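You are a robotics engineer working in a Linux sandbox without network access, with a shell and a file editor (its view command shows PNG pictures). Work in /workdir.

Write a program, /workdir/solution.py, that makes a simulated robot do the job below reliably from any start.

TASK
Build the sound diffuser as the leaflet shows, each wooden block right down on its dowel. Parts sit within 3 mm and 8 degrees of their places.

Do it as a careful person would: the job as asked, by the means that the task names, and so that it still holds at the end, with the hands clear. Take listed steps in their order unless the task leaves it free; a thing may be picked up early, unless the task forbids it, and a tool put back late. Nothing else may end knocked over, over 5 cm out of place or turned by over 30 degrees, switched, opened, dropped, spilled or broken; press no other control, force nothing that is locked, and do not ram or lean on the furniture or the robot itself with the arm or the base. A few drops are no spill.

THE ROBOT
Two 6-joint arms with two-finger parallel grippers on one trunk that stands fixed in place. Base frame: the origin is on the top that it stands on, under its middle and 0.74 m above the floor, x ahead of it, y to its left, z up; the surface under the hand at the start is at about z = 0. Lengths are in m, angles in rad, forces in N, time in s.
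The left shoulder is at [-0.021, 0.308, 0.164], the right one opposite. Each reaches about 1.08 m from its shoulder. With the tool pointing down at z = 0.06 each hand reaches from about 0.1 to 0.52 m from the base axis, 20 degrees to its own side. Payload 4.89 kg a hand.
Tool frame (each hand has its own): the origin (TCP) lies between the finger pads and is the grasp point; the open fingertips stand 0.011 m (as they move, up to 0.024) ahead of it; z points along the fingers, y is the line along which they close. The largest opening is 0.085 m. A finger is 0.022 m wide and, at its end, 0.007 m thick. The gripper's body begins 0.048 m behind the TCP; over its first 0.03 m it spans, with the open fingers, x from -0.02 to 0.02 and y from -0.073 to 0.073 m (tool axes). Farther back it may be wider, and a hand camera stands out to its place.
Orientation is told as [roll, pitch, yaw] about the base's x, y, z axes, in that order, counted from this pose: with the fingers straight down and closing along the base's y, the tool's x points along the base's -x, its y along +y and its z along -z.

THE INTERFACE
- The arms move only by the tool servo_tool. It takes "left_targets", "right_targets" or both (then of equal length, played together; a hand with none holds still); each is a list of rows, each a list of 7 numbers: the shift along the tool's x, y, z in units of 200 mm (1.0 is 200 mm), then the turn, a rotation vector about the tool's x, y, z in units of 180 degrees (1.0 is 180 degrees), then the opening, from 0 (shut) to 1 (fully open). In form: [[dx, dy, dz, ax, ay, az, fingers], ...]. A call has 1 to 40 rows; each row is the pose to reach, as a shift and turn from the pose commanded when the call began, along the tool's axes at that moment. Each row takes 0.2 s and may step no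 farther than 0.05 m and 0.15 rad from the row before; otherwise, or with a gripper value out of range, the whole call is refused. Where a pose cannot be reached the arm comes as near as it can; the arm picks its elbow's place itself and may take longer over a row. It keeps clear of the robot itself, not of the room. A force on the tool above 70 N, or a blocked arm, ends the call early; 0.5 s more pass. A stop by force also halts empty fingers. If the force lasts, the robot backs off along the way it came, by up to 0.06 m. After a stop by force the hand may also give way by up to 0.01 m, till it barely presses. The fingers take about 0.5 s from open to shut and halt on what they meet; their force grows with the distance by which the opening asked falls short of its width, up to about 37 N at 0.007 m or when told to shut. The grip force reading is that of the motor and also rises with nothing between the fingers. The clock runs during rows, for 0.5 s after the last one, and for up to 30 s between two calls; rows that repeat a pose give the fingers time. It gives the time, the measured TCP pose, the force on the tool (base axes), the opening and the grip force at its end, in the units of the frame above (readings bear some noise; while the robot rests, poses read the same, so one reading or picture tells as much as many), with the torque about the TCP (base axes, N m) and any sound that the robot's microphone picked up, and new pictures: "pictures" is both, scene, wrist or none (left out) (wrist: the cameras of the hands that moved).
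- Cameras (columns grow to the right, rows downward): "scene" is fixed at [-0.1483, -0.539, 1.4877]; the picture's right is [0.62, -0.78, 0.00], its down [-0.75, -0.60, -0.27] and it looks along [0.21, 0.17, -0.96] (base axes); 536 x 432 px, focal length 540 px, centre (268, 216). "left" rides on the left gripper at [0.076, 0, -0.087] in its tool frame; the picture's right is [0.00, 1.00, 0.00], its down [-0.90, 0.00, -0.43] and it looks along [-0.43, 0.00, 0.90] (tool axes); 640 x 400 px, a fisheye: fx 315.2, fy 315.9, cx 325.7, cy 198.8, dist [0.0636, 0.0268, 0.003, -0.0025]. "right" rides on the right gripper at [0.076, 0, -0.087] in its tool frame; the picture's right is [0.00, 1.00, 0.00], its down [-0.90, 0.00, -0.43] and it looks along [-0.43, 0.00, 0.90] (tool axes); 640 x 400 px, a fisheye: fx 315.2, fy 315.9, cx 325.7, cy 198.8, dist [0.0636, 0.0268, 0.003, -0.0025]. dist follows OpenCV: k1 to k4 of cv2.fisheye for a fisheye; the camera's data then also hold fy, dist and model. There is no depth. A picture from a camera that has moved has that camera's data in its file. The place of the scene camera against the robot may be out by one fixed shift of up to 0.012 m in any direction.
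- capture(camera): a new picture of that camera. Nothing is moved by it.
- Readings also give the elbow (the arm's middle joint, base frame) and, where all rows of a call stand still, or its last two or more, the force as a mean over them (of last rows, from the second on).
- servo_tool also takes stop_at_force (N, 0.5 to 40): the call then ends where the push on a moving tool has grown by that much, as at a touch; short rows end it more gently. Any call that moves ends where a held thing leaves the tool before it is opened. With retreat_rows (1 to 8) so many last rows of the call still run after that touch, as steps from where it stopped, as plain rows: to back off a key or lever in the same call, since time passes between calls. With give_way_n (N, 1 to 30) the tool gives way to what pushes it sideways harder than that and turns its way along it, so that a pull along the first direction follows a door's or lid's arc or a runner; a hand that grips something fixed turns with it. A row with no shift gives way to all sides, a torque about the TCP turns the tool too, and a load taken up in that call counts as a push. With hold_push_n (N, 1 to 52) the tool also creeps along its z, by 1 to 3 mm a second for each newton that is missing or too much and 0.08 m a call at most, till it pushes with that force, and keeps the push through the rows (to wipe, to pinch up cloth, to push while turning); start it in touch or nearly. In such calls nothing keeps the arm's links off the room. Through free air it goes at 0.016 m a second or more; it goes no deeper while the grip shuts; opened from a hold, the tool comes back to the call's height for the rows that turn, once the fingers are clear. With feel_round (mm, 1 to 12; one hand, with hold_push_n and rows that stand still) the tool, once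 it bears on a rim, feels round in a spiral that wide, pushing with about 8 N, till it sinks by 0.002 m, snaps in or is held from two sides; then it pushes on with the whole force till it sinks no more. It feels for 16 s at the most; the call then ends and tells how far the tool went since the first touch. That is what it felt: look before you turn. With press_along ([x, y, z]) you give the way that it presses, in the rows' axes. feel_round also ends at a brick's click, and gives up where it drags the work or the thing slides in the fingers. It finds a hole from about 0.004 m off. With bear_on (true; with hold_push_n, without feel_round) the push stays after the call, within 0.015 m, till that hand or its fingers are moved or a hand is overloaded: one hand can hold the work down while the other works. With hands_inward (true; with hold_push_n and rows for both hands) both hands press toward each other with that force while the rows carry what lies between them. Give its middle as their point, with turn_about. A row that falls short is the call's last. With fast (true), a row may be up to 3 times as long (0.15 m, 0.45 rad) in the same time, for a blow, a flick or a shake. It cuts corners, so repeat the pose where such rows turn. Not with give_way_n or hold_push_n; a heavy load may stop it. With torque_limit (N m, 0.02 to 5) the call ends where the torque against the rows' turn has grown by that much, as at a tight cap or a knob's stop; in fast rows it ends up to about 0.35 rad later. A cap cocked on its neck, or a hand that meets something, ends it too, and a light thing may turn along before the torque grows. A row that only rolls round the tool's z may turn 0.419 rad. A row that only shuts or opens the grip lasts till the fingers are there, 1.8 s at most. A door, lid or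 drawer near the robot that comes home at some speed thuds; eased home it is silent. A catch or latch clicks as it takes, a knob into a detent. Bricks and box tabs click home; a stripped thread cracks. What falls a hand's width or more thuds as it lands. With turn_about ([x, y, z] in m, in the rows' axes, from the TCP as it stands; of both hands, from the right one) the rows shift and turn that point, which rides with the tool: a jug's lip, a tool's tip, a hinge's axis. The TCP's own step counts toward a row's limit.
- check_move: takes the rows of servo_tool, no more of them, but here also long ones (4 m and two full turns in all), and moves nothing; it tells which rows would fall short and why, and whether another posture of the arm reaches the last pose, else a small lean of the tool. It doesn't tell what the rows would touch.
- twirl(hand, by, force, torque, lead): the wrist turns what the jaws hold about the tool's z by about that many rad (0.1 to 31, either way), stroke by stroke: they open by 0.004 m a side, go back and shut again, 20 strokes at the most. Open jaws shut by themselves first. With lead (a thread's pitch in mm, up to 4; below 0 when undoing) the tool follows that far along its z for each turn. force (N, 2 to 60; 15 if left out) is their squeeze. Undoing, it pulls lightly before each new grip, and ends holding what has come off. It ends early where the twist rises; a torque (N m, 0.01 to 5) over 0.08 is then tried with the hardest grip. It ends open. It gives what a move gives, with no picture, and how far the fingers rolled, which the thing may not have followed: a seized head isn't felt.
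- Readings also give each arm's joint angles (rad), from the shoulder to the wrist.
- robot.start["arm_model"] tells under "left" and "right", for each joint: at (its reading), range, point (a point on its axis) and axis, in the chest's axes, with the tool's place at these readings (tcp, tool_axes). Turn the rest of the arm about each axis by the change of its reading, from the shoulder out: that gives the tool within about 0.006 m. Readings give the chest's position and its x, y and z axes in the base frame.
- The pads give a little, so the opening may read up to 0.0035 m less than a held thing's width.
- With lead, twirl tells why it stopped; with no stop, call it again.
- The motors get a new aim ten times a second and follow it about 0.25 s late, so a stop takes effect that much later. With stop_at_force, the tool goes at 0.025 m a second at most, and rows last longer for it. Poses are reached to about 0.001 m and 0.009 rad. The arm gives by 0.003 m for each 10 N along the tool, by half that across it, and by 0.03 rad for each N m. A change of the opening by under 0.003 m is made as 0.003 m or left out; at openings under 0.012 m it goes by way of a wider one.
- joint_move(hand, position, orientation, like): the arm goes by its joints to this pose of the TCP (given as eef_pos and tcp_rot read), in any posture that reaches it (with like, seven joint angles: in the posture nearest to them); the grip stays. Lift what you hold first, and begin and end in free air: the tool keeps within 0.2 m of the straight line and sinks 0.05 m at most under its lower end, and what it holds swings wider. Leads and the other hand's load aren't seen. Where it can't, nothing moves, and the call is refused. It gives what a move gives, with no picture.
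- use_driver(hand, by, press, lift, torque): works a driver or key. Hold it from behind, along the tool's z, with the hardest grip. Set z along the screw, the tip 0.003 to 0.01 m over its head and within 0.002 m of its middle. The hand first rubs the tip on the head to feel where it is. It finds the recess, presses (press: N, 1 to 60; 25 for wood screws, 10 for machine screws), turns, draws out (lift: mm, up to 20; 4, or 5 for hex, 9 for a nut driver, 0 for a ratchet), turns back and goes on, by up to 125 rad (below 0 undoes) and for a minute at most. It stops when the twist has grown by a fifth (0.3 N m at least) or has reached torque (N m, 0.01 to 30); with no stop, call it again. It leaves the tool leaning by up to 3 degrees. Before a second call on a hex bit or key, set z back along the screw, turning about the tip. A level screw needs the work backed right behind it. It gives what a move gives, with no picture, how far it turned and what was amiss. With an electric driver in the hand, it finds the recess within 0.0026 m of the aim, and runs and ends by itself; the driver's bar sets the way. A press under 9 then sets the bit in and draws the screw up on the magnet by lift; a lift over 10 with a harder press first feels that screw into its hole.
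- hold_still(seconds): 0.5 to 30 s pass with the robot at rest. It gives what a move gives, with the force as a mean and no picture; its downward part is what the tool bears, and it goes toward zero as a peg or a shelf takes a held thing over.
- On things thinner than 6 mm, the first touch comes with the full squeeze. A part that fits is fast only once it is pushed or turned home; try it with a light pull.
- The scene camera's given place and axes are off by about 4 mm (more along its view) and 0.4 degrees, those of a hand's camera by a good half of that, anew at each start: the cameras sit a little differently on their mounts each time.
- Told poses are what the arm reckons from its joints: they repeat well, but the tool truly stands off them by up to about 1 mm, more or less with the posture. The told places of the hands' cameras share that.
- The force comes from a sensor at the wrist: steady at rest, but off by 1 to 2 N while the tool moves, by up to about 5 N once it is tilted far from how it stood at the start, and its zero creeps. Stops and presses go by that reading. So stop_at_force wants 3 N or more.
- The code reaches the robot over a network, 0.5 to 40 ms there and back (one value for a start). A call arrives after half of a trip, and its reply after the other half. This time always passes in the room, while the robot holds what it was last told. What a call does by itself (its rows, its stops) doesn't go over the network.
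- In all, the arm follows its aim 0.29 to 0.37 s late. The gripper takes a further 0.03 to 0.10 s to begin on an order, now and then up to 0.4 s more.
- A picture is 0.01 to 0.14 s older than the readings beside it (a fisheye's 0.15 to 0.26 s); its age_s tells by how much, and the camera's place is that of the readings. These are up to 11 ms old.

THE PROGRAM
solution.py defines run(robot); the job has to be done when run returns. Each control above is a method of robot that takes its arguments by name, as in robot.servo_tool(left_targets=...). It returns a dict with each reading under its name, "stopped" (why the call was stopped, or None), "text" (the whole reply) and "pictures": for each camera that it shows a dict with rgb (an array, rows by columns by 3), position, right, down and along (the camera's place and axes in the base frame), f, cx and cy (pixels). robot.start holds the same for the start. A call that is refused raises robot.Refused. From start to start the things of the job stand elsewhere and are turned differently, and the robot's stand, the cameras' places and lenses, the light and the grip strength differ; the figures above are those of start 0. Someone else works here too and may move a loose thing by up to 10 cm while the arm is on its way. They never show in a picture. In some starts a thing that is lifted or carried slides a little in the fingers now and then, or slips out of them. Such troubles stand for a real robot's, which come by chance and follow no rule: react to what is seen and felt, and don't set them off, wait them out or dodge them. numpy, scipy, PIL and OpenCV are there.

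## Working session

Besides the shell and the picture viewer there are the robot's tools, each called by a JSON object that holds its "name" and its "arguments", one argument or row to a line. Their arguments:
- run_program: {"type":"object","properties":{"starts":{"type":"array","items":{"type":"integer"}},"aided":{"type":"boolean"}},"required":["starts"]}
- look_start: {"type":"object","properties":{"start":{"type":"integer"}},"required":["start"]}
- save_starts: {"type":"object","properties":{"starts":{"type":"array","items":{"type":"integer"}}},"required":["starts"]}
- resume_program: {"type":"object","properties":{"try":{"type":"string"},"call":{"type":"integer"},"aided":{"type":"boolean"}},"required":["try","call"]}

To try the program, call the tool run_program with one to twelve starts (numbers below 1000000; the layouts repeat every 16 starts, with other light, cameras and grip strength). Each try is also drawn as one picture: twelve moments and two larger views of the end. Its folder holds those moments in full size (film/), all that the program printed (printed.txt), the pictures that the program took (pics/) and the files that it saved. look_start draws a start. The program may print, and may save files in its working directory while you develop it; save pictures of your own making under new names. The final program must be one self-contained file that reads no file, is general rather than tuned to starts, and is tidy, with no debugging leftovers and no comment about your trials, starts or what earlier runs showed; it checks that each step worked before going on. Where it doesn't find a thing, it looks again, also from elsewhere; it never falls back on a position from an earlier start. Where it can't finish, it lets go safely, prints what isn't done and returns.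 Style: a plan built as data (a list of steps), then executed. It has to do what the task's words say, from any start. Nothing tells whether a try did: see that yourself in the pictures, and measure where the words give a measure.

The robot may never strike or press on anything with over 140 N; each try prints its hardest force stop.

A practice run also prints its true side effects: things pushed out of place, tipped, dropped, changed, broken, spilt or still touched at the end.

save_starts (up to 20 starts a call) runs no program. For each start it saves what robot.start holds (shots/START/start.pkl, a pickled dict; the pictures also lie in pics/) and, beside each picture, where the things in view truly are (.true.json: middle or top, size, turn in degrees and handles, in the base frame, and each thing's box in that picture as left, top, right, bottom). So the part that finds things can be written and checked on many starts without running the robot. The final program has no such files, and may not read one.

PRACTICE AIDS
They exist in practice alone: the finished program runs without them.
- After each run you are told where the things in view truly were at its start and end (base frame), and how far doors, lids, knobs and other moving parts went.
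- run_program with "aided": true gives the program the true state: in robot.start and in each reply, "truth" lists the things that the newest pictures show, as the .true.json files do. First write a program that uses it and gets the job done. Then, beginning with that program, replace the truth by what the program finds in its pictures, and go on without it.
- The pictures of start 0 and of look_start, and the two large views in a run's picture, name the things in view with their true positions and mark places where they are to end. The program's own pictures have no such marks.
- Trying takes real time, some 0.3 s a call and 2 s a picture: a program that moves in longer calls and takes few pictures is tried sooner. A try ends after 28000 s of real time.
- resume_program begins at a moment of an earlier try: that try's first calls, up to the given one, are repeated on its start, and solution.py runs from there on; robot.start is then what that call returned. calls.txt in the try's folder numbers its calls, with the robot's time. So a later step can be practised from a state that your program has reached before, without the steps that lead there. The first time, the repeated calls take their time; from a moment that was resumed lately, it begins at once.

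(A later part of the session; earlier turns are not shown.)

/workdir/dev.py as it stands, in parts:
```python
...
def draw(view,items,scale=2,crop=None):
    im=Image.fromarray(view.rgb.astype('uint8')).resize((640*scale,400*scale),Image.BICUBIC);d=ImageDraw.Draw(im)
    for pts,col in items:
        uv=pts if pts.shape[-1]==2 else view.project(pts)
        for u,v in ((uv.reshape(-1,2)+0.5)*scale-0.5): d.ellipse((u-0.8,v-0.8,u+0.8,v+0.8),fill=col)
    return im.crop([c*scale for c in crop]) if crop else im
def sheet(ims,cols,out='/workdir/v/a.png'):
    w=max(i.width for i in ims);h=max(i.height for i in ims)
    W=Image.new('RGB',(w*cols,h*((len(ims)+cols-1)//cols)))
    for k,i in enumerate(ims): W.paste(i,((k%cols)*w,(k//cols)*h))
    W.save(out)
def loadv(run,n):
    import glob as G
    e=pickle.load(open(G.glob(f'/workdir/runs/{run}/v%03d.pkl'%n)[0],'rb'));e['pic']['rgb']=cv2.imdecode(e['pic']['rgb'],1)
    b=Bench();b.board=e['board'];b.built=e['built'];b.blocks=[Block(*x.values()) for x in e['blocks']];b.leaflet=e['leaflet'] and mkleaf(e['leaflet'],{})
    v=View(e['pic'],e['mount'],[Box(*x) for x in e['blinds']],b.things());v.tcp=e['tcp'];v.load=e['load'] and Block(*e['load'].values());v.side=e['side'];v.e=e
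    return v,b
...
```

{"name": "run_program", "arguments": {
  "starts": [80,81,82,83,84,85,86,87,88,89,90,91]
}}

```text
start 80: the program ran to its end; ended at 1458 s after 537 calls; force stops 0; side effects: none; picture: runs/022_start80/film.png
truly, at the start (base frame, m): dowel board middle [0.297, -0.32, 0.016], turned -90.0 degrees; padauk block middle [0.365, -0.75, 0.04], turned -115.0 degrees; maple block middle [0.275, -0.697, 0.015], turned 2.0 degrees; walnut block middle [0.419, -0.678, 0.053], turned -107.0 degrees; cherry block middle [0.188, -0.74, 0.028], turned 96.0 degrees; padauk block middle [0.299, -0.585, 0.04], turned -106.0 degrees; cherry block middle [0.189, -0.579, 0.028], turned -79.0 degrees; walnut block middle [0.397, -0.595, 0.053], turned -77.0 degrees; cherry block middle [0.308, 0.133, 0.028], turned 60.0 degrees; padauk block middle [0.331, -0.498, 0.04], turned -69.0 degrees; maple block middle [0.219, -0.489, 0.015], turned 132.0 degrees; walnut block middle [0.407, -0.525, 0.053], turned -95.0 degrees; maple block middle [0.103, 0.045, 0.015], turned 19.0 degrees; padauk block middle [0.303, 0.04, 0.04], turned 31.0 degrees; maple block middle [0.225, 0.006, 0.015], turned -66.0 degrees; walnut block middle [0.421, -0.064, 0.053], turned -95.0 degrees
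truly, at the end (base frame, m): dowel board middle [0.295, -0.318, 0.016], turned -93.0 degrees; padauk block middle [0.37, -0.238, 0.058], turned 177.0 degrees; maple block middle [0.368, -0.28, 0.033], turned -93.0 degrees; walnut block middle [0.366, -0.321, 0.071], turned 87.0 degrees; cherry block middle [0.328, -0.235, 0.046], turned -3.0 degrees; padauk block middle [0.361, -0.406, 0.058], turned -3.0 degrees; cherry block middle [0.24, -0.315, 0.046], turned 87.0 degrees; walnut block middle [0.326, -0.277, 0.071], turned 87.0 degrees; cherry block middle [0.364, -0.363, 0.046], turned -93.0 degrees; padauk block middle [0.321, -0.361, 0.058], turned 177.0 degrees; maple block middle [0.28, -0.358, 0.033], turned -92.0 degrees; walnut block middle [0.286, -0.233, 0.071], turned 87.0 degrees; maple block middle [0.284, -0.275, 0.033], turned 176.0 degrees; padauk block middle [0.282, -0.317, 0.058], turned -3.0 degrees; maple block middle [0.245, -0.231, 0.033], turned 178.0 degrees; walnut block middle [0.277, -0.4, 0.071], turned 177.0 degrees
the maple block slipped from the fingers; trying anew
the walnut block slipped from the fingers; trying anew
The diffuser is built.

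start 81: the program ran to its end; ended at 1216 s after 458 calls; force stops 0; side effects: none; picture: runs/022_start81/film.png
truly, at the start (base frame, m): dowel board middle [0.265, -0.077, 0.016], turned -88.0 degrees; padauk block middle [0.375, -0.496, 0.04], turned -52.0 degrees; maple block middle [0.164, -0.319, 0.015], turned 117.0 degrees; walnut block middle [0.448, -0.381, 0.053], turned -97.0 degrees; cherry block middle [0.26, -0.586, 0.028], turned 76.0 degrees; padauk block middle [0.26, -0.307, 0.04], turned -92.0 degrees; cherry block middle [0.053, -0.301, 0.028], turned -107.0 degrees; walnut block middle [0.334, -0.341, 0.053], turned -91.0 degrees; cherry block middle [0.383, 0.324, 0.028], turned -123.0 degrees; padauk block middle [0.279, -0.232, 0.04], turned -84.0 degrees; maple block middle [0.111, -0.245, 0.015], turned -112.0 degrees; walnut block middle [0.376, -0.273, 0.053], turned -74.0 degrees; maple block middle [0.277, 0.343, 0.015], turned -65.0 degrees; padauk block middle [0.254, 0.257, 0.04], turned -83.0 degrees; maple block middle [0.047, 0.196, 0.015], turned -112.0 degrees; walnut block middle [0.354, 0.193, 0.053], turned -58.0 degrees
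truly, at the end (base frame, m): dowel board middle [0.262, -0.075, 0.016], turned -88.0 degrees; padauk block middle [0.331, 0.011, 0.058], turned -89.0 degrees; maple block middle [0.293, -0.158, 0.033], turned 2.0 degrees; walnut block middle [0.247, 0.009, 0.071], turned -88.0 degrees; cherry block middle [0.289, 0.01, 0.046], turned 92.0 degrees; padauk block middle [0.335, -0.157, 0.058], turned -178.0 degrees; cherry block middle [0.207, -0.076, 0.046], turned -88.0 degrees; walnut block middle [0.333, -0.073, 0.071], turned -88.0 degrees; cherry block middle [0.291, -0.074, 0.046], turned -179.0 degrees; padauk block middle [0.249, -0.075, 0.058], turned -179.0 degrees; maple block middle [0.248, -0.033, 0.033], turned 93.0 degrees; walnut block middle [0.208, -0.118, 0.071], turned 2.0 degrees; maple block middle [0.25, -0.117, 0.033], turned 91.0 degrees; padauk block middle [0.206, -0.034, 0.058], turned -179.0 degrees; maple block middle [0.332, -0.031, 0.033], turned 91.0 degrees; walnut block middle [0.29, -0.032, 0.071], turned -179.0 degrees
The diffuser is built.

start 82: the program ran to its end; ended at 2633 s after 1197 calls; force stops 0; side effects: none; picture: runs/022_start82/film.png
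truly, at the start (base frame, m): dowel board middle [0.256, -0.305, 0.016], turned -93.0 degrees; padauk block middle [0.36, -0.74, 0.04], turned -179.0 degrees; maple block middle [0.192, -0.664, 0.015], turned -156.0 degrees; walnut block middle [0.482, -0.666, 0.053], turned -101.0 degrees; cherry block middle [0.151, -0.764, 0.028], turned 9.0 degrees; padauk block middle [0.283, -0.582, 0.04], turned -101.0 degrees; cherry block middle [0.118, -0.54, 0.028], turned -65.0 degrees; walnut block middle [0.416, -0.595, 0.053], turned -108.0 degrees; cherry block middle [0.291, 0.099, 0.028], turned 37.0 degrees; padauk block middle [0.28, -0.471, 0.04], turned 177.0 degrees; maple block middle [0.206, -0.509, 0.015], turned -100.0 degrees; walnut block middle [0.416, -0.46, 0.053], turned -121.0 degrees; maple block middle [0.201, 0.107, 0.015], turned -80.0 degrees; padauk block middle [0.394, 0.014, 0.04], turned -76.0 degrees; maple block middle [0.318, 0.025, 0.015], turned -89.0 degrees; walnut block middle [0.372, -0.057, 0.053], turned -56.0 degrees
truly, at the end (base frame, m): dowel board middle [0.253, -0.306, 0.016], turned -95.0 degrees; padauk block middle [0.36, -0.74, 0.04], turned -179.0 degrees; maple block middle [0.327, -0.27, 0.033], turned 85.0 degrees; walnut block middle [0.482, -0.666, 0.053], turned -101.0 degrees; cherry block middle [0.117, -0.764, 0.028], turned 30.0 degrees; padauk block middle [0.417, -0.343, 0.04], turned 180.0 degrees; cherry block middle [0.118, -0.54, 0.028], turned -65.0 degrees; walnut block middle [0.416, -0.595, 0.053], turned -108.0 degrees; cherry block middle [0.178, 0.077, 0.028], turned 0.0 degrees; padauk block middle [0.297, 0.077, 0.04], turned -180.0 degrees; maple block middle [0.236, -0.347, 0.033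], turned -94.0 degrees; walnut block middle [0.416, -0.46, 0.053], turned -121.0 degrees; maple block middle [0.205, -0.218, 0.033], turned 175.0 degrees; padauk block middle [0.399, 0.014, 0.04], turned -86.0 degrees; maple block middle [0.275, -0.392, 0.033], turned -94.0 degrees; walnut block middle [0.372, -0.057, 0.053], turned -56.0 degrees
the padauk block slipped from the fingers; trying anew
the maple block does not go onto its dowel; trying anew
the maple block slipped from the fingers; trying anew
the cherry block does not go onto its dowel; trying anew
the cherry block does not go onto its dowel; trying anew
the cherry block slipped from the fingers; trying anew
the cherry block cannot be taken as planned; trying anew
the cherry block cannot be taken as planned; trying anew
the cherry block does not go onto its dowel; trying anew
the cherry block does not go onto its dowel; trying anew
the cherry block does not go onto its dowel; trying anew
the cherry block does not go onto its dowel; trying anew
the cherry block does not go onto its dowel; trying anew
the cherry block does not go onto its dowel; trying anew
the cherry block does not go onto its dowel; trying anew
the cherry block does not go onto its dowel; trying anew
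the cherry block does not go onto its dowel; trying anew
the cherry block does not go onto its dowel; trying anew
the cherry block does not go onto its dowel; trying anew
the cherry block does not go onto its dowel; trying anew
the cherry block does not go onto its dowel; trying anew
the cherry block does not go onto its dowel; trying anew
the cherry block does not go onto its dowel; trying anew
the cherry block does not go onto its dowel; trying anew
the cherry block does not go onto its dowel; trying anew
the cherry block does not go onto its dowel; trying anew
the cherry block does not go onto its dowel; trying anew
the cherry block does not go onto its dowel; trying anew
the cherry block does not go onto its dowel; trying anew
the cherry block does not go onto its dowel; trying anew
Stopped: too many attempts. Not done: set cherry block 1; set cherry block 2; set cherry block 3; set cherry block 4; set cherry block 5; set padauk block 1; set padauk block 2; set padauk block 3; set padauk block 4; set padauk block 5; set walnut block 1; set walnut block 2; set walnut block 3; set walnut block 4; set walnut block 5; look the diffuser over.

start 83: the program ran to its end; ended at 1337 s after 508 calls; force stops 0; side effects: none; picture: runs/022_start83/film.png
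truly, at the start (base frame, m): dowel board middle [0.268, -0.4, 0.016], turned -93.0 degrees; padauk block middle [0.33, -0.878, 0.04], turned -88.0 degrees; maple block middle [0.042, -0.715, 0.015], turned -43.0 degrees; walnut block middle [0.276, -0.781, 0.053], turned -128.0 degrees; cherry block middle [0.092, -0.825, 0.028], turned 179.0 degrees; padauk block middle [0.297, -0.698, 0.04], turned -75.0 degrees; cherry block middle [0.178, -0.663, 0.028], turned -90.0 degrees; walnut block middle [0.372, -0.687, 0.053], turned -87.0 degrees; cherry block middle [0.41, 0.026, 0.028], turned -112.0 degrees; padauk block middle [0.245, -0.604, 0.04], turned -71.0 degrees; maple block middle [0.109, -0.532, 0.015], turned -22.0 degrees; walnut block middle [0.362, -0.577, 0.053], turned -97.0 degrees; maple block middle [0.181, 0.005, 0.015], turned -93.0 degrees; padauk block middle [0.413, -0.07, 0.04], turned 88.0 degrees; maple block middle [0.257, -0.123, 0.015], turned -102.0 degrees; walnut block middle [0.432, -0.168, 0.053], turned -78.0 degrees
truly, at the end (base frame, m): dowel board middle [0.267, -0.4, 0.016], turned -93.0 degrees; padauk block middle [0.342, -0.319, 0.058], turned -92.0 degrees; maple block middle [0.34, -0.361, 0.033], turned -3.0 degrees; walnut block middle [0.338, -0.403, 0.071], turned 87.0 degrees; cherry block middle [0.212, -0.397, 0.046], turned -3.0 degrees; padauk block middle [0.294, -0.443, 0.058], turned -3.0 degrees; cherry block middle [0.336, -0.445, 0.046], turned 177.0 degrees; walnut block middle [0.21, -0.439, 0.071], turned 88.0 degrees; cherry block middle [0.3, -0.317, 0.046], turned -93.0 degrees; padauk block middle [0.334, -0.487, 0.058], turned 176.0 degrees; maple block middle [0.252, -0.441, 0.033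], turned 87.0 degrees; walnut block middle [0.25, -0.483, 0.071], turned 87.0 degrees; maple block middle [0.293, -0.485, 0.033], turned -2.0 degrees; padauk block middle [0.254, -0.399, 0.058], turned -92.0 degrees; maple block middle [0.217, -0.313, 0.033], turned -92.0 degrees; walnut block middle [0.298, -0.36, 0.071], turned -93.0 degrees
the maple block cannot be taken as planned; trying anew
a pose is out of the right arm's reach; trying anew
a pose is out of the right arm's reach; trying anew
The diffuser is built.

start 84: the program ran to its end; ended at 1493 s after 573 calls; force stops 0; side effects: none; picture: runs/022_start84/film.png
truly, at the start (base frame, m): dowel board middle [0.32, -0.325, 0.016], turned -82.0 degrees; padauk block middle [0.335, -0.792, 0.04], turned 118.0 degrees; maple block middle [0.053, -0.677, 0.015], turned 130.0 degrees; walnut block middle [0.408, -0.665, 0.053], turned -149.0 degrees; cherry block middle [0.226, -0.762, 0.028], turned 81.0 degrees; padauk block middle [0.341, -0.596, 0.04], turned -86.0 degrees; cherry block middle [0.152, -0.592, 0.028], turned -116.0 degrees; walnut block middle [0.487, -0.572, 0.053], turned -78.0 degrees; cherry block middle [0.344, 0.12, 0.028], turned -97.0 degrees; padauk block middle [0.252, -0.493, 0.04], turned -81.0 degrees; maple block middle [0.249, -0.561, 0.015], turned -108.0 degrees; walnut block middle [0.418, -0.497, 0.053], turned -107.0 degrees; maple block middle [0.199, 0.104, 0.015], turned -28.0 degrees; padauk block middle [0.329, 0.036, 0.04], turned -93.0 degrees; maple block middle [0.191, -0.018, 0.015], turned -118.0 degrees; walnut block middle [0.39, -0.028, 0.053], turned -63.0 degrees
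truly, at the end (base frame, m): dowel board middle [0.317, -0.325, 0.016], turned -84.0 degrees; padauk block middle [0.379, -0.234, 0.058], turned -174.0 degrees; maple block middle [0.383, -0.276, 0.033], turned 96.0 degrees; walnut block middle [0.387, -0.318, 0.071], turned 96.0 degrees; cherry block middle [0.392, -0.359, 0.046], turned -84.0 degrees; padauk block middle [0.396, -0.401, 0.058], turned -173.0 degrees; cherry block middle [0.337, -0.238, 0.046], turned 6.0 degrees; walnut block middle [0.341, -0.281, 0.071], turned -84.0 degrees; cherry block middle [0.346, -0.322, 0.046], turned -174.0 degrees; padauk block middle [0.35, -0.364, 0.058], turned 96.0 degrees; maple block middle [0.355, -0.406, 0.033], turned 97.0 degrees; walnut block middle [0.295, -0.243, 0.071], turned -173.0 degrees; maple block middle [0.309, -0.368, 0.033], turned -172.0 degrees; padauk block middle [0.304, -0.327, 0.058], turned -174.0 degrees; maple block middle [0.3, -0.285, 0.033], turned 96.0 degrees; walnut block middle [0.313, -0.41, 0.071], turned -174.0 degrees
the maple block slipped from the fingers; trying anew
the cherry block cannot be taken as planned; trying anew
the cherry block cannot be taken as planned; trying anew
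the padauk block slipped from the fingers; trying anew
the walnut block slipped from the fingers; trying anew
The diffuser is built.

start 85: the program ran to its end; ended at 1644 s after 624 calls; force stops 0; side effects: none; picture: runs/022_start85/film.png
truly, at the start (base frame, m): dowel board middle [0.305, -0.428, 0.016], turned 101.0 degrees; padauk block middle [0.289, -0.837, 0.04], turned -122.0 degrees; maple block middle [0.194, -0.713, 0.015], turned -123.0 degrees; walnut block middle [0.482, -0.657, 0.053], turned -116.0 degrees; cherry block middle [0.091, -0.737, 0.028], turned 87.0 degrees; padauk block middle [0.287, -0.674, 0.04], turned -92.0 degrees; cherry block middle [0.123, -0.583, 0.028], turned -99.0 degrees; walnut block middle [0.361, -0.68, 0.053], turned -76.0 degrees; cherry block middle [0.325, 0.031, 0.028], turned -161.0 degrees; padauk block middle [0.296, -0.618, 0.04], turned -91.0 degrees; maple block middle [0.214, -0.603, 0.015], turned -82.0 degrees; walnut block middle [0.371, -0.601, 0.053], turned -61.0 degrees; maple block middle [0.087, -0.092, 0.015], turned 19.0 degrees; padauk block middle [0.336, -0.08, 0.04], turned -105.0 degrees; maple block middle [0.182, -0.082, 0.015], turned -124.0 degrees; walnut block middle [0.383, -0.164, 0.053], turned -110.0 degrees
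truly, at the end (base frame, m): dowel board middle [0.304, -0.43, 0.016], turned 100.0 degrees; padauk block middle [0.366, -0.462, 0.058], turned 10.0 degrees; maple block middle [0.374, -0.503, 0.033], turned 100.0 degrees; walnut block middle [0.284, -0.477, 0.071], turned 10.0 degrees; cherry block middle [0.359, -0.421, 0.046], turned -80.0 degrees; padauk block middle [0.268, -0.395, 0.058], turned 10.0 degrees; cherry block middle [0.343, -0.338, 0.046], turned -79.0 degrees; walnut block middle [0.235, -0.443, 0.071], turned 10.0 degrees; cherry block middle [0.291, -0.519, 0.046], turned -170.0 degrees; padauk block middle [0.25, -0.526, 0.058], turned 9.0 degrees; maple block middle [0.31, -0.387, 0.033], turned -170.0 degrees; walnut block middle [0.332, -0.51, 0.071], turned 100.0 degrees; maple block middle [0.324, -0.47, 0.033], turned 10.0 degrees; padauk block middle [0.317, -0.428, 0.058], turned 10.0 degrees; maple block middle [0.242, -0.485, 0.033], turned 10.0 degrees; walnut block middle [0.351, -0.379, 0.071], turned 10.0 degrees
a pose is out of the right arm's reach; trying anew
the walnut block slipped from the fingers; trying anew
the walnut block cannot be taken as planned; trying anew
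The diffuser is built.

start 86: the program ran to its end; ended at 1170 s after 466 calls; force stops 0; side effects: none; picture: runs/022_start86/film.png
truly, at the start (base frame, m): dowel board middle [0.254, -0.064, 0.016], turned -86.0 degrees; padauk block middle [0.319, -0.436, 0.04], turned -22.0 degrees; maple block middle [0.199, -0.431, 0.015], turned -79.0 degrees; walnut block middle [0.426, -0.422, 0.053], turned -109.0 degrees; cherry block middle [0.283, -0.548, 0.028], turned -23.0 degrees; padauk block middle [0.37, -0.349, 0.04], turned -172.0 degrees; cherry block middle [0.152, -0.326, 0.028], turned -64.0 degrees; walnut block middle [0.464, -0.325, 0.053], turned -113.0 degrees; cherry block middle [0.307, 0.352, 0.028], turned -72.0 degrees; padauk block middle [0.289, -0.276, 0.04], turned -147.0 degrees; maple block middle [0.165, -0.251, 0.015], turned -99.0 degrees; walnut block middle [0.373, -0.228, 0.053], turned -92.0 degrees; maple block middle [0.113, 0.275, 0.015], turned -73.0 degrees; padauk block middle [0.368, 0.198, 0.04], turned -116.0 degrees; maple block middle [0.267, 0.27, 0.015], turned 163.0 degrees; walnut block middle [0.436, 0.217, 0.053], turned -81.0 degrees
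truly, at the end (base frame, m): dowel board middle [0.253, -0.061, 0.016], turned -86.0 degrees; padauk block middle [0.318, 0.028, 0.058], turned -86.0 degrees; maple block middle [0.288, -0.142, 0.033], turned 4.0 degrees; walnut block middle [0.278, -0.017, 0.071], turned -86.0 degrees; cherry block middle [0.276, 0.025, 0.046], turned -176.0 degrees; padauk block middle [0.195, -0.022, 0.058], turned -85.0 degrees; cherry block middle [0.204, -0.148, 0.046], turned -86.0 degrees; walnut block middle [0.323, -0.056, 0.071], turned -176.0 degrees; cherry block middle [0.282, -0.059, 0.046], turned 94.0 degrees; padauk block middle [0.24, -0.062, 0.058], turned -176.0 degrees; maple block middle [0.243, -0.103, 0.033], turned -86.0 degrees; walnut block middle [0.246, -0.145, 0.071], turned -176.0 degrees; maple block middle [0.192, 0.019, 0.033], turned 94.0 degrees; padauk block middle [0.33, -0.139, 0.058], turned -86.0 degrees; maple block middle [0.321, -0.014, 0.033], turned 4.0 degrees; walnut block middle [0.234, 0.022, 0.071], turned -86.0 degrees
a pose is out of the right arm's reach; trying anew
a pose is out of the right arm's reach; trying anew
The diffuser is built.

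start 87: the program ran to its end; ended at 1516 s after 545 calls; force stops 0; side effects: none; picture: runs/022_start87/film.png
truly, at the start (base frame, m): dowel board middle [0.3, -0.198, 0.016], turned -87.0 degrees; padauk block middle [0.389, -0.65, 0.04], turned 163.0 degrees; maple block middle [0.377, -0.568, 0.015], turned -51.0 degrees; walnut block middle [0.445, -0.49, 0.053], turned -80.0 degrees; cherry block middle [0.218, -0.667, 0.028], turned -4.0 degrees; padauk block middle [0.318, -0.451, 0.04], turned 165.0 degrees; cherry block middle [0.201, -0.485, 0.028], turned -124.0 degrees; walnut block middle [0.471, -0.384, 0.053], turned -104.0 degrees; cherry block middle [0.339, 0.176, 0.028], turned 43.0 degrees; padauk block middle [0.32, -0.36, 0.04], turned 58.0 degrees; maple block middle [0.205, -0.371, 0.015], turned -65.0 degrees; walnut block middle [0.389, -0.408, 0.053], turned -92.0 degrees; maple block middle [0.113, 0.176, 0.015], turned 100.0 degrees; padauk block middle [0.441, 0.164, 0.04], turned 99.0 degrees; maple block middle [0.222, 0.134, 0.015], turned 114.0 degrees; walnut block middle [0.379, 0.041, 0.053], turned -75.0 degrees
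truly, at the end (base frame, m): dowel board middle [0.301, -0.196, 0.016], turned -89.0 degrees; cherry block middle [0.328, -0.112, 0.046], turned 2.0 degrees; padauk block middle [0.245, -0.155, 0.058], turned 1.0 degrees; walnut block middle [0.329, -0.154, 0.071], turned -179.0 degrees; cherry block middle [0.373, -0.237, 0.046], turned 91.0 degrees; padauk block middle [0.373, -0.279, 0.058], turned 1.0 degrees; maple block middle [0.244, -0.113, 0.033], turned -89.0 degrees; padauk block middle [0.33, -0.238, 0.058], turned 1.0 degrees; maple block middle [0.287, -0.155, 0.033], turned 2.0 degrees; walnut block middle [0.286, -0.112, 0.071], turned -179.0 degrees; maple block middle [0.331, -0.28, 0.033], turned -89.0 degrees; padauk block middle [0.288, -0.196, 0.058], turned 91.0 degrees; cherry block middle [0.247, -0.281, 0.046], turned -179.0 degrees; walnut block middle [0.246, -0.239, 0.071], turned -89.0 degrees; cherry block middle [0.246, -0.197, 0.046], turned 91.0 degrees
the maple block slipped from the fingers; trying anew
the cherry block slipped from the fingers; trying anew
a pose is out of the right arm's reach; trying anew
the padauk block slipped from the fingers; trying anew
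The diffuser is built.

start 88: the program ran to its end; ended at 1277 s after 499 calls; force stops 0; side effects: none; picture: runs/022_start88/film.png
truly, at the start (base frame, m): dowel board middle [0.297, -0.42, 0.016], turned -90.0 degrees; padauk block middle [0.378, -0.809, 0.04], turned -110.0 degrees; maple block middle [0.208, -0.845, 0.015], turned -26.0 degrees; walnut block middle [0.297, -0.756, 0.053], turned -164.0 degrees; cherry block middle [0.112, -0.82, 0.028], turned 141.0 degrees; padauk block middle [0.299, -0.677, 0.04], turned -90.0 degrees; cherry block middle [0.23, -0.725, 0.028], turned -80.0 degrees; walnut block middle [0.458, -0.65, 0.053], turned -85.0 degrees; cherry block middle [0.298, -0.036, 0.028], turned 171.0 degrees; padauk block middle [0.297, -0.605, 0.04], turned -88.0 degrees; maple block middle [0.149, -0.583, 0.015], turned -98.0 degrees; walnut block middle [0.362, -0.597, 0.053], turned -101.0 degrees; maple block middle [0.133, -0.073, 0.015], turned -109.0 degrees; padauk block middle [0.47, -0.066, 0.04], turned 83.0 degrees; maple block middle [0.259, -0.168, 0.015], turned -88.0 degrees; walnut block middle [0.405, -0.149, 0.053], turned -94.0 degrees
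truly, at the end (base frame, m): dowel board middle [0.297, -0.422, 0.016], turned -90.0 degrees; padauk block middle [0.368, -0.338, 0.058], turned 89.0 degrees; maple block middle [0.368, -0.38, 0.033], turned 90.0 degrees; walnut block middle [0.283, -0.506, 0.071], turned 89.0 degrees; cherry block middle [0.368, -0.464, 0.046], turned 0.0 degrees; padauk block middle [0.367, -0.506, 0.058], turned -91.0 degrees; cherry block middle [0.326, -0.422, 0.046], turned 179.0 degrees; walnut block middle [0.241, -0.463, 0.071], turned -1.0 degrees; cherry block middle [0.326, -0.338, 0.046], turned 0.0 degrees; padauk block middle [0.325, -0.464, 0.058], turned 180.0 degrees; maple block middle [0.284, -0.38, 0.033], turned 0.0 degrees; walnut block middle [0.368, -0.422, 0.071], turned 90.0 degrees; maple block middle [0.325, -0.506, 0.033], turned 0.0 degrees; padauk block middle [0.284, -0.422, 0.058], turned 0.0 degrees; maple block middle [0.284, -0.464, 0.033], turned 90.0 degrees; walnut block middle [0.326, -0.38, 0.071], turned 90.0 degrees
the walnut block slipped from the fingers; trying anew
The diffuser is built.

start 89: the program ran to its end; ended at 1247 s after 457 calls; force stops 0; side effects: none; picture: runs/022_start89/film.png
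truly, at the start (base frame, m): dowel board middle [0.312, -0.322, 0.016], turned -88.0 degrees; padauk block middle [0.284, -0.691, 0.04], turned -109.0 degrees; maple block middle [0.07, -0.613, 0.015], turned 113.0 degrees; walnut block middle [0.361, -0.654, 0.053], turned -66.0 degrees; cherry block middle [0.209, -0.757, 0.028], turned 152.0 degrees; padauk block middle [0.315, -0.571, 0.04], turned 66.0 degrees; cherry block middle [0.164, -0.603, 0.028], turned -119.0 degrees; walnut block middle [0.399, -0.584, 0.053], turned -95.0 degrees; cherry block middle [0.301, 0.122, 0.028], turned -116.0 degrees; padauk block middle [0.29, -0.484, 0.04], turned -101.0 degrees; maple block middle [0.16, -0.507, 0.015], turned -107.0 degrees; walnut block middle [0.394, -0.492, 0.053], turned -77.0 degrees; maple block middle [0.102, 0.075, 0.015], turned -111.0 degrees; padauk block middle [0.373, 0.056, 0.04], turned -145.0 degrees; maple block middle [0.113, -0.003, 0.015], turned -97.0 degrees; walnut block middle [0.383, -0.065, 0.053], turned -107.0 degrees
truly, at the end (base frame, m): dowel board middle [0.311, -0.32, 0.016], turned -88.0 degrees; padauk block middle [0.379, -0.234, 0.058], turned 1.0 degrees; maple block middle [0.381, -0.275, 0.033], turned -178.0 degrees; walnut block middle [0.382, -0.318, 0.071], turned -88.0 degrees; cherry block middle [0.338, -0.235, 0.046], turned 2.0 degrees; padauk block middle [0.384, -0.401, 0.058], turned -178.0 degrees; cherry block middle [0.383, -0.359, 0.046], turned 91.0 degrees; walnut block middle [0.339, -0.277, 0.071], turned -178.0 degrees; cherry block middle [0.34, -0.319, 0.046], turned 91.0 degrees; padauk block middle [0.341, -0.361, 0.058], turned 92.0 degrees; maple block middle [0.254, -0.237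, 0.033], turned 1.0 degrees; walnut block middle [0.295, -0.236, 0.071], turned -179.0 degrees; maple block middle [0.297, -0.278, 0.033], turned -89.0 degrees; padauk block middle [0.298, -0.32, 0.058], turned -178.0 degrees; maple block middle [0.299, -0.362, 0.033], turned -88.0 degrees; walnut block middle [0.3, -0.404, 0.071], turned 91.0 degrees
the cherry block cannot be taken as planned; trying anew
The diffuser is built.

start 90: the program ran to its end; ended at 1367 s after 533 calls; force stops 0; side effects: none; picture: runs/022_start90/film.png
truly, at the start (base frame, m): dowel board middle [0.286, -0.512, 0.016], turned -7.0 degrees; padauk block middle [0.293, -0.958, 0.04], turned 124.0 degrees; maple block middle [0.284, -0.878, 0.015], turned -63.0 degrees; walnut block middle [0.42, -0.854, 0.053], turned -70.0 degrees; cherry block middle [0.056, -0.931, 0.028], turned -55.0 degrees; padauk block middle [0.298, -0.785, 0.04], turned -67.0 degrees; cherry block middle [0.101, -0.767, 0.028], turned -125.0 degrees; walnut block middle [0.377, -0.772, 0.053], turned -89.0 degrees; cherry block middle [0.338, -0.172, 0.028], turned 134.0 degrees; padauk block middle [0.278, -0.709, 0.04], turned -118.0 degrees; maple block middle [0.149, -0.683, 0.015], turned 107.0 degrees; walnut block middle [0.387, -0.687, 0.053], turned -94.0 degrees; maple block middle [0.157, -0.161, 0.015], turned -116.0 degrees; padauk block middle [0.461, -0.174, 0.04], turned -51.0 degrees; maple block middle [0.127, -0.26, 0.015], turned -85.0 degrees; walnut block middle [0.376, -0.249, 0.053], turned -105.0 degrees
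truly, at the end (base frame, m): dowel board middle [0.287, -0.512, 0.016], turned -8.0 degrees; padauk block middle [0.381, -0.453, 0.058], turned -98.0 degrees; maple block middle [0.327, -0.531, 0.033], turned 172.0 degrees; walnut block middle [0.298, -0.442, 0.071], turned -98.0 degrees; cherry block middle [0.363, -0.578, 0.046], turned -8.0 degrees; padauk block middle [0.333, -0.489, 0.058], turned -98.0 degrees; cherry block middle [0.339, -0.448, 0.046], turned 172.0 degrees; walnut block middle [0.322, -0.572, 0.071], turned 172.0 degrees; cherry block middle [0.291, -0.484, 0.046], turned 83.0 degrees; padauk block middle [0.286, -0.525, 0.058], turned -97.0 degrees; maple block middle [0.374, -0.495, 0.033], turned 82.0 degrees; walnut block middle [0.369, -0.537, 0.071], turned -8.0 degrees; maple block middle [0.197, -0.555, 0.033], turned -98.0 degrees; padauk block middle [0.238, -0.561, 0.058], turned -98.0 degrees; maple block middle [0.244, -0.519, 0.033], turned 172.0 degrees; walnut block middle [0.203, -0.514, 0.071], turned -8.0 degrees
The diffuser is built.

start 91: the program ran to its end; ended at 1422 s after 539 calls; force stops 0; side effects: none; picture: runs/022_start91/film.png
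truly, at the start (base frame, m): dowel board middle [0.294, -0.325, 0.016], turned 22.0 degrees; padauk block middle [0.321, -0.744, 0.04], turned 58.0 degrees; maple block middle [0.233, -0.667, 0.015], turned -158.0 degrees; walnut block middle [0.35, -0.671, 0.053], turned -120.0 degrees; cherry block middle [0.109, -0.639, 0.028], turned -96.0 degrees; padauk block middle [0.292, -0.593, 0.04], turned -63.0 degrees; cherry block middle [0.187, -0.597, 0.028], turned -88.0 degrees; walnut block middle [0.379, -0.591, 0.053], turned 2.0 degrees; cherry block middle [0.284, 0.029, 0.028], turned -5.0 degrees; padauk block middle [0.299, -0.521, 0.04], turned -52.0 degrees; maple block middle [0.197, -0.525, 0.015], turned -119.0 degrees; walnut block middle [0.373, -0.505, 0.053], turned -73.0 degrees; maple block middle [0.281, 0.134, 0.015], turned -122.0 degrees; padauk block middle [0.347, 0.041, 0.04], turned 20.0 degrees; maple block middle [0.254, -0.038, 0.015], turned -110.0 degrees; walnut block middle [0.466, -0.076, 0.053], turned -68.0 degrees
truly, at the end (base frame, m): dowel board middle [0.296, -0.324, 0.016], turned 22.0 degrees; padauk block middle [0.347, -0.226, 0.058], turned 22.0 degrees; maple block middle [0.363, -0.266, 0.033], turned 112.0 degrees; walnut block middle [0.247, -0.313, 0.071], turned -68.0 degrees; cherry block middle [0.309, -0.242, 0.046], turned -68.0 degrees; padauk block middle [0.325, -0.281, 0.058], turned -68.0 degrees; cherry block middle [0.395, -0.343, 0.046], turned 112.0 degrees; walnut block middle [0.379, -0.304, 0.071], turned 22.0 degrees; cherry block middle [0.285, -0.297, 0.046], turned -68.0 degrees; padauk block middle [0.301, -0.336, 0.058], turned 22.0 degrees; maple block middle [0.262, -0.352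, 0.033], turned -68.0 degrees; walnut block middle [0.356, -0.359, 0.071], turned -158.0 degrees; maple block middle [0.34, -0.32, 0.033], turned -158.0 degrees; padauk block middle [0.278, -0.391, 0.058], turned 22.0 degrees; maple block middle [0.231, -0.274, 0.033], turned -158.0 degrees; walnut block middle [0.223, -0.367, 0.071], turned -158.0 degrees
the cherry block cannot be taken as planned; trying anew
The diffuser is built.
```

```bash
cd /workdir; f=runs/022_start82/log.txt; n=$(grep -n "does not go" $f | head -1 | cut -d: -f1); tail -n +$((n-42)) $f | grep -v "lacking\|planned" | cut -c1-170 | head -120 | grep -v "fit_block" | head -100
```

```text
 454.5   view 46 right (0.3383 -0.1647 0.3320 y-179.9) cpu 62
 454.5     fit_board [-9.4 -1.4 0.0 mm 0 0 3 mrad] 0.15 13
 454.5     fit_board [-0.2 0.1 0.0 mm 0 0 3 mrad] 0.89 139
 454.5     fit_board [-8.7 -1.8 0.0 mm 0 0 -2 mrad] 0.15 13
 454.5     fit_board [-0.1 0.7 0.0 mm 0 0 -1 mrad] 0.88 138
 454.5     fit_board [-9.9 -1.1 0.0 mm 0 0 -1 mrad] 0.12 11
 454.5     fit_board [0.8 -0.1 0.0 mm 0 0 -1 mrad] 0.89 139
 454.5 board (0.2599 -0.3048 0.0000 y-94.4)
 454.5    seat [] waiting set()
 459.8   view 47 right (0.2743 -0.3803 0.1948 y-94.5) cpu 62
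 459.8     fit_board [-0.0 0.0 0.0 mm 0 0 -0 mrad] 0.00 0
 463.1   view 48 right (0.2214 -0.2578 0.3318 y-59.8) cpu 62
 463.1     fit_board [-0.0 -0.0 0.0 mm 0 0 -0 mrad] 0.00 0
 463.1     fit_board [0.0 -0.0 0.0 mm 0 0 0 mrad] 0.00 0
 471.5   view 49 right (0.2075 -0.1575 0.3411 y150.0) cpu 63
 471.5     fit_board [-0.1 0.4 0.0 mm 0 0 3 mrad] 0.15 13
 471.5     fit_board [0.4 -0.5 0.0 mm 0 0 4 mrad] 0.85 41
 471.5     fit_board [5.0 -8.9 0.0 mm 0 0 -2 mrad] 0.12 3
 471.5     fit_board [-0.0 -0.0 0.0 mm 0 0 0 mrad] 0.00 0
 471.5     fit_board [-0.6 0.7 0.0 mm 0 0 1 mrad] 0.15 13
 471.5     fit_board [1.1 -0.7 0.0 mm 0 0 3 mrad] 0.85 41
 471.5     fit_board [-11.6 1.1 0.0 mm 0 0 -4 mrad] 0.19 16
 471.5     fit_board [0.8 -1.1 0.0 mm 0 0 0 mrad] 0.85 41
 478.6    SLID [-2.6 -0.7 -3.1 mm -0 206 -2 mrad]
 478.6   view 50 right (-0.0219 -0.5863 0.2955 y59.9) cpu 63
 487.0   view 51 right (0.4468 -0.5724 0.3424 y-150.0) cpu 64
 487.0     fit_board [4.1 -3.8 0.0 mm 0 0 -3 mrad] 0.29 4
 487.0     fit_board [-1.0 2.3 0.0 mm 0 0 3 mrad] 0.93 167
 487.0     fit_board [-1.3 -3.7 0.0 mm 0 0 -5 mrad] 0.36 5
 487.0     fit_board [-0.8 2.1 0.0 mm 0 0 1 mrad] 0.93 168
 487.0     fit_board [-0.4 -3.1 0.0 mm 0 0 -1 mrad] 0.36 5
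 487.0     fit_board [-3.0 0.9 0.0 mm 0 0 17 mrad] 0.93 168
 487.0 board (0.2605 -0.3042 0.0000 y-94.4)
 487.0    seat [] waiting set()
 487.0   ! insert the maple block does not go onto its dowel
 494.5    stop (0.1080 -0.1320 0.1768 y-0.0) [0.6, 2.0, -0.9] 0.03 stopped in row 3 (right hand): the held thing left the tool; the commanded pose is now the measured one
 494.5   ! travel the maple block slipped from the fingers
 494.5   ! put_down the maple block slipped from the fingers
 494.5 LOST maple (0.1080 -0.1320 0.1768 y-0.0)
 498.9   view 52 right (0.2085 -0.2193 0.2135 y-29.9) cpu 65
 498.9     fit_board [0.5 -0.2 0.4 mm -1 -0 -1 mrad] 0.96 170
 498.9    seat 3 waiting set()
 502.5   view 53 right (0.1002 -0.1519 0.2525 y-0.1) cpu 65
 502.5    new ['m (0.108 -0.128 0.015 z1.00) m0.96/d0.35/p0.0', 'c (0.169 -0.050 0.027 z1.00) m0.85/d0.35/p0.0']
 502.5    fallen [] [] cpu 66
 502.5 PICK right maple m (0.108 -0.128 0.015 z1.00) m0.96/d0.35/p1.0 lean 0.40 -> (4, 2) (0.2747 -0.3901 0.0330 y-94.5) z1   slant 0.0
 514.7   view 54 right (0.1029 -0.1276 0.1784 y177.2) cpu 69
 521.3   view 55 right (0.1022 -0.1277 0.0701 y177.2) cpu 69
 523.9    lower False h 0.0000 dz 0.6 [-0.2 0.2 -0.6 mm 2 -1 0 mrad] [0.5, 0.5, -0.4]
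 531.3   view 56 right (0.2748 -0.3841 0.1964 y85.4) cpu 70
 531.3     fit_board [-0.2 0.7 -0.0 mm 1 -2 2 mrad] 0.94 61
 538.0   view 57 right (0.2763 -0.3852 0.0751 y85.4) cpu 70
 538.0     fit_board [0.6 0.2 0.4 mm -1 1 -0 mrad] 0.99 79
 540.0    lower True h -0.0050 dz 12.9 [-4.3 0.8 -12.2 mm 1 -5 1 mrad] [0.2, 1.0, 1.1]
 544.4    stop (0.2757 -0.3861 0.0531 y85.7) [-0.1, 0.3, -0.2] 0.04 stopped in row 2 (right hand): it sank and bears again, or is held from two sides; the commanded pose 
 544.4    FEEL maple dz 0.8 [-0.1 -0.8 -0.8 mm 2 -3 -1 mrad] 
 547.8   view 58 right (0.2755 -0.3864 0.1952 y85.7) cpu 70
 547.8     fit_board [0.6 -0.7 0.4 mm 0 -1 -3 mrad] 0.89 62
 547.8    seat [(4, 2)] waiting set()
 547.8 PICK right padauk p (0.280 -0.470 0.040 z1.00) m0.89/d0.41/p1.2 lean 0.00 -> None (0.2974 0.0776 0.0400 y0.0) z1   slant 0.05
 557.7   view 59 right (0.3296 -0.4746 0.2254 y174.7) cpu 74
 564.3   view 60 right (0.2917 -0.4705 0.1180 y176.5) cpu 75
 567.1    lower False h 0.0000 dz 0.0 [0.2 0.1 -0.0 mm 2 -2 1 mrad] [0.3, 0.2, -0.3]
 575.3   view 61 right (0.2964 0.0770 0.2268 y-179.9) cpu 75
 582.3   view 62 right (0.2963 0.0781 0.1045 y-179.9) cpu 76
 585.3    lower True h -0.0120 dz -0.9 [0.0 -0.6 0.9 mm -1 3 0 mrad] [1.0, 0.0, 0.0]
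 588.6   view 63 right (0.2961 0.0768 0.2269 y180.0) cpu 76
 588.6 PICK right padauk p (0.283 -0.581 0.040 z1.00) m0.87/d0.22/p1.2 lean 0.00 -> None (0.4174 -0.3424 0.0400 y0.0) z1   slant 0.0
 600.1   view 64 right (0.2835 -0.5803 0.2246 y-100.0) cpu 80
 606.5   view 65 right (0.2825 -0.5808 0.1180 y-100.5) cpu 81
 609.0    lower False h 0.0000 dz -0.2 [0.0 -0.6 0.2 mm -2 -0 2 mrad] [0.3, 0.1, -0.3]
 616.0   view 66 right (0.4169 -0.3434 0.2258 y180.0) cpu 81
 623.0   view 67 right (0.4185 -0.3426 0.1037 y180.0) cpu 82
 626.0    lower True h -0.0120 dz -0.5 [0.6 -0.3 0.5 mm -0 1 4 mrad] [0.3, 0.5, 0.2]
 629.4   view 68 right (0.4173 -0.3428 0.2255 y179.5) cpu 82
 629.4 PICK right maple m (0.206 -0.508 0.015 z1.00) m0.74/d0.20/p1.2 lean 0.40 -> (3, 1) (0.2360 -0.3459 0.0330 y175.4) z1   slant 0.0
 641.0   view 69 right (0.2108 -0.5098 0.1785 y-10.0) cpu 84
 647.5   view 70 right (0.2107 -0.5087 0.0700 y-10.0) cpu 84
 650.0    lower False h 0.0000 dz 0.4 [0.3 0.3 -0.6 mm 0 4 1 mrad] [0.0, -0.3, 0.2]
 655.2   view 71 right (0.2418 -0.3466 0.1960 y-4.6) cpu 85
 655.2     fit_board [0.7 0.4 0.5 mm 1 -0 -3 mrad] 0.86 116
 661.3   view 72 right (0.2393 -0.3477 0.0912 y-4.5) cpu 85
 661.3     fit_board [-0.2 -0.2 0.4 mm 1 -1 1 mrad] 0.77 101
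 665.1    lower True h -0.0050 dz 0.8 [0.6 -0.0 -1.1 mm -3 -5 -1 mrad] [-0.5, 0.0, 0.6]
 668.5   view 73 right (0.2405 -0.3467 0.1961 y-4.2) cpu 85
 668.5     fit_board [0.3 0.5 0.5 mm -1 -0 -2 mrad] 0.86 118
 668.5    seat [(3, 1)] waiting set()
 668.5 PICK right cherry c (0.151 -0.763 0.028 z1.00) m0.85/d0.15/p1.2 lean 1.00 -> (4, 0) (0.1911 -0.3850 0.0455 y-4.8) z1   slant 0.0
 682.2   view 74 right (0.1629 -0.7609 0.2007 y-171.1) cpu 89
 688.6   view 75 right (0.1617 -0.7611 0.0908 y-171.1) cpu 89
 691.0    lower False h 0.0000 dz 0.1 [0.1 0.6 0.0 mm -1 2 4 mrad] [-1.3, -1.4, 1.5]
 697.8   view 76 right (0.2026 -0.3862 0.2175 y175.0) cpu 90
 697.8     fit_board [-0.0 0.0 0.0 mm 0 0 0 mrad] 0.00 0
 701.0   view 77 right (0.3386 -0.3263 0.3322 y179.8) cpu 90
 701.0     fit_board [-0.3 -2.1 0.0 mm 0 0 -11 mrad] 0.30 14
 701.0     fit_board [0.2 0.8 0.0 mm 0 0 -5 mrad] 0.93 133
 701.0     fit_board [-6.2 -1.3 0.0 mm 0 0 -8 mrad] 0.27 12
 701.0     fit_board [-0.2 0.2 0.0 mm 0 0 -2 mrad] 0.93 133
 701.0     fit_board [0.0 0.0 0.0 mm 0 0 -0 mrad] 0.00 0
 701.0     fit_board [-7.3 -4.7 0.0 mm 0 0 46 mrad] 0.08 11
```

```bash
cd /workdir; sed -n 76,173p src/30_see.py; sed -n 1,45p src/35_board.py; python3 - <<'E'
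exec(open('/workdir/dev.py').read())
ims=[]
for n in (47,76):
    v,b=loadv('022_start82',n);ims.append(draw(v,[],1));print(v.eye,v.bench)
sheet(ims,2)
E
```

```text
def contrast(a, b):
    """How unlike two colours are, for their brightness; a change of hue counts more than one of shade."""
    return length((a - b) @ HUE_WEIGHTS) / ((a + b).mean(-1) / 2 + 25)


def colour_slopes(colours):
    """The contrast across each pixel, to the right and downward."""
    return [cv2.Sobel(colours @ HUE_WEIGHTS, -1, *way, scale=0.25) / (colours.mean(-1, keepdims=True) + 25)
            for way in ((1, 0), (0, 1))]


def edge_pieces(start, end, piece=0.012):
    """A straight edge, short of its corners, as pieces of five points each."""
    size = length(end - start)
    count = max(int(round((size - 0.005) / piece)), 1)
    margin = 0.0025 / size
    return (start + (end - start) * np.linspace(margin, 1 - margin, 5 * count)[:, None]).reshape(count, 5, 3)


def ring_pieces(corners, piece):
    return np.concatenate([edge_pieces(a, b, piece) for a, b in zip(corners, np.roll(corners, 1, axis=0))])


def block_outline(solid, eye, piece=0.012):
    """The silhouette of a block and the edges of its upper face, as the eye sees them; the edges are eased."""
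    sights = unit(into(solid.pose, eye) - np.concatenate([np.diag(solid.half), -np.diag(solid.half)]))
    facing = {(axis, sign): sign * sights[axis + 3 * (sign < 0), axis] for axis in range(3) for sign in (1, -1)}
    edges = []
    for axis, one, other in product(range(3), (1, -1), (1, -1)):
        faces = ((axis + 1) % 3, one), ((axis + 2) % 3, other)
        shown = [facing[face] > 0.13 for face in faces]
        if shown[0] != shown[1] or all(shown) and any(sign * solid.pose[2, a] > 0.7 for a, sign in faces):
            bulge = unit(np.ones(2) if all(shown) else abs(np.array([facing[face] for face in faces[::-1]])))
            half = solid.half - EASING * np.roll([0, *(1 - bulge)], axis)
            edges.extend(edge_pieces(*[np.roll([end, one, other], axis) * half for end in (-1, 1)], piece))
    return out_of(solid.pose, np.reshape(edges, (-1, 5, 3)))


def fit_outline(view, frame, edges, solids, others, reach, play=0.0):
    """Move a thing's pose till its edges lie on edges of the picture.

    The edges and the thing's own solids are given in its frame. The reach tells how far to search,
    in shifts and turns along its own axes; the play adds a little freedom for the fine steps.
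    The support is the share of its visible edges that were found.
    """
    guess = frame
    for coarse in (True, False, False, False):
        reach = np.maximum(reach, 0.0 if coarse else play)
        free = np.nonzero(reach)[0]
        points = edges[view.sees(out_of(frame, edges), grown(moved(frame, solids), -0.001) + others).all(-1)]
        if len(points) < 6:
            return Fit(frame, 0.0, points[:0, 2], np.zeros((0, 2)), np.zeros((0, 2)))
        pixels = view.project(out_of(frame, points))
        normals = unit(np.gradient(pixels, axis=1))[..., ::-1] * [1, -1]
        nudged = [view.project(out_of(frame @ pose(*np.split(step, 2)), points[:, 2])) for step in 1e-3 * np.diag(reach)[free]]
        slopes = 1e3 * ((nudged - pixels[:, 2]) * normals[:, 2]).sum(-1).T  # pixels per whole reach
        span = min(abs(slopes).sum(-1).max() + 3, 45) if coarse else 3.5
        offsets = np.arange(-round(span) - 1, round(span) + 1.1, 0.5)
        profiles = view.sample(pixels[:, :, None] + offsets[:, None] * normals[:, :, None]).mean(1)
        strength, offsets = contrast(profiles[:, 4:], profiles[:, :-4]), offsets[2:-2]
        if coarse:
            change = best_alignment(strength, offsets, slopes)
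        else:
            found, weights = nearest_edges(strength, offsets)
            strayed = np.concatenate(difference(guess, frame))[free] / reach[free]
            change = np.zeros(len(free))
            for _ in range(8):
                trust = slopes.T * weights / (1 + ((slopes @ change - found) / 0.6) ** 2)
                change = np.linalg.solve(trust @ slopes + 0.2 * np.eye(len(free)), trust @ found - 0.2 * strayed)
        step = np.zeros(6)
        step[free] = change * reach[free]
        frame = frame @ pose(*np.split(step, 2))
    good = (weights > 0.42) & (abs(slopes @ change - found) < 0.9)
    marks = pixels[:, 2] + found[:, None] * normals[:, 2]
    return Fit(frame, good.mean(), points[good, 2], marks[good], normals[good, 2])


def best_alignment(strength, offsets, slopes):
    """Try all changes of pose on a grid; return the one that lays most pieces on edges."""
    peaks = strength / (strength + 0.08) * (strength >= ndimage.maximum_filter1d(strength, 3, axis=1))
    votes = ndimage.gaussian_filter1d(peaks, 2.0, axis=1)
    counts = np.minimum(np.percentile(abs(slopes), 90, axis=0).astype(int), 16)
    grid = np.stack(np.meshgrid(*[np.arange(-n, n + 1) / max(n, 1) for n in counts]), axis=-1).reshape(-1, len(counts))
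    index = np.clip(np.rint((grid @ slopes.T - offsets[0]) * 2).astype(int), 0, len(offsets) - 1)
    scores = votes[np.arange(len(votes)), index].sum(-1)
    return grid[np.argmax(scores * (1 - 0.04 * (grid ** 2).sum(-1)))]


def nearest_edges(strength, offsets):
    """For each piece, the offset of the edge that is most likely its own, and a weight for it."""
    before, here, after = strength[:, :-2], strength[:, 1:-1], strength[:, 2:]
    worth = here / (here + 0.08) * ((here > before) & (here >= after) & (here > 0.035))
    at = np.arange(len(here)), np.argmax(worth * np.exp(-offsets[1:-1] ** 2 / 6), axis=1)
    fine = 0.25 * (after[at] - before[at]) / np.maximum(2 * here[at] - before[at] - after[at], 1e-6)
    return offsets[1:-1][at[1]] + np.clip(fine, -0.25, 0.25), worth[at]


# ------------------------------------------------------------------ the board


def cell_pose(cell, z):
    return pose(((cell[0] - 2) * PITCH, (cell[1] - 1.5) * PITCH, z))


def block_half(wood):
    return np.array([SIDE, SIDE, HEIGHT[wood]]) / 2


def seat(cell, wood):
    """The middle of a block that is right down on its dowel, in the board's frame."""
    return cell_pose(cell, FLOOR + HEIGHT[wood] / 2)


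def board_solids(built):
    """The tray, the tab and the blocks that are in place, in the board's frame."""
    return [box(np.eye(4), RIM * [-1, -1, 0], RIM),
            box(np.eye(4), (-TAB[0], -TAB[1], 0), (TAB[0], -RIM[1], TAB[2]))] \
        + [Box(seat(cell, wood), block_half(wood)) for cell, wood in built.items()]


def dowel_outline(top, eye):
    """The edge of a dowel's bright end: the chamfer's foot where the chamfer faces the eye, else its brow."""
    angles = np.linspace(0, 2 * np.pi, 30, endpoint=False).reshape(6, 5)
    outward = np.stack([np.cos(angles), np.sin(angles), 0 * angles], axis=-1)
    faces = (CHAMFER[1] * outward[:, 2:3] + CHAMFER[0] * UP) @ (eye - top) > 0
    return top + DOWEL_RADIUS * outward - np.where(faces[..., None], CHAMFER[1] * UP, CHAMFER[0] * outward)


def board_outline(built, eye):
    """The rim's outer edge, the free dowels' tops and the upper edges of the blocks in place."""
    edges = [ring_pieces(RIM * CORNERS, 0.02)]
    for cell in CELLS:
        if cell in built:
            pieces = block_outline(Box(seat(cell, built[cell]), block_half(built[cell])), eye)
            edges.append(pieces[pieces[:, 0, 2] > FLOOR + HEIGHT[built[cell]] - 0.02])
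        else:
            edges.append(dowel_outline(cell_pose(cell, DOWEL_TOP)[:3, 3], eye))
    return np.concatenate(edges)


def fit_board(view, board, built, others, reach, play=0.0):
    return fit_outline(view, board, board_outline(built, into(board, view.eye)), board_solids(built), others, reach, play)
[ 0.2747 -0.3667  0.3136] [0.4202 0.5137 4.8463]
[ 0.2389 -0.3887  0.3313] [0.4187 0.5064 4.8288]
```

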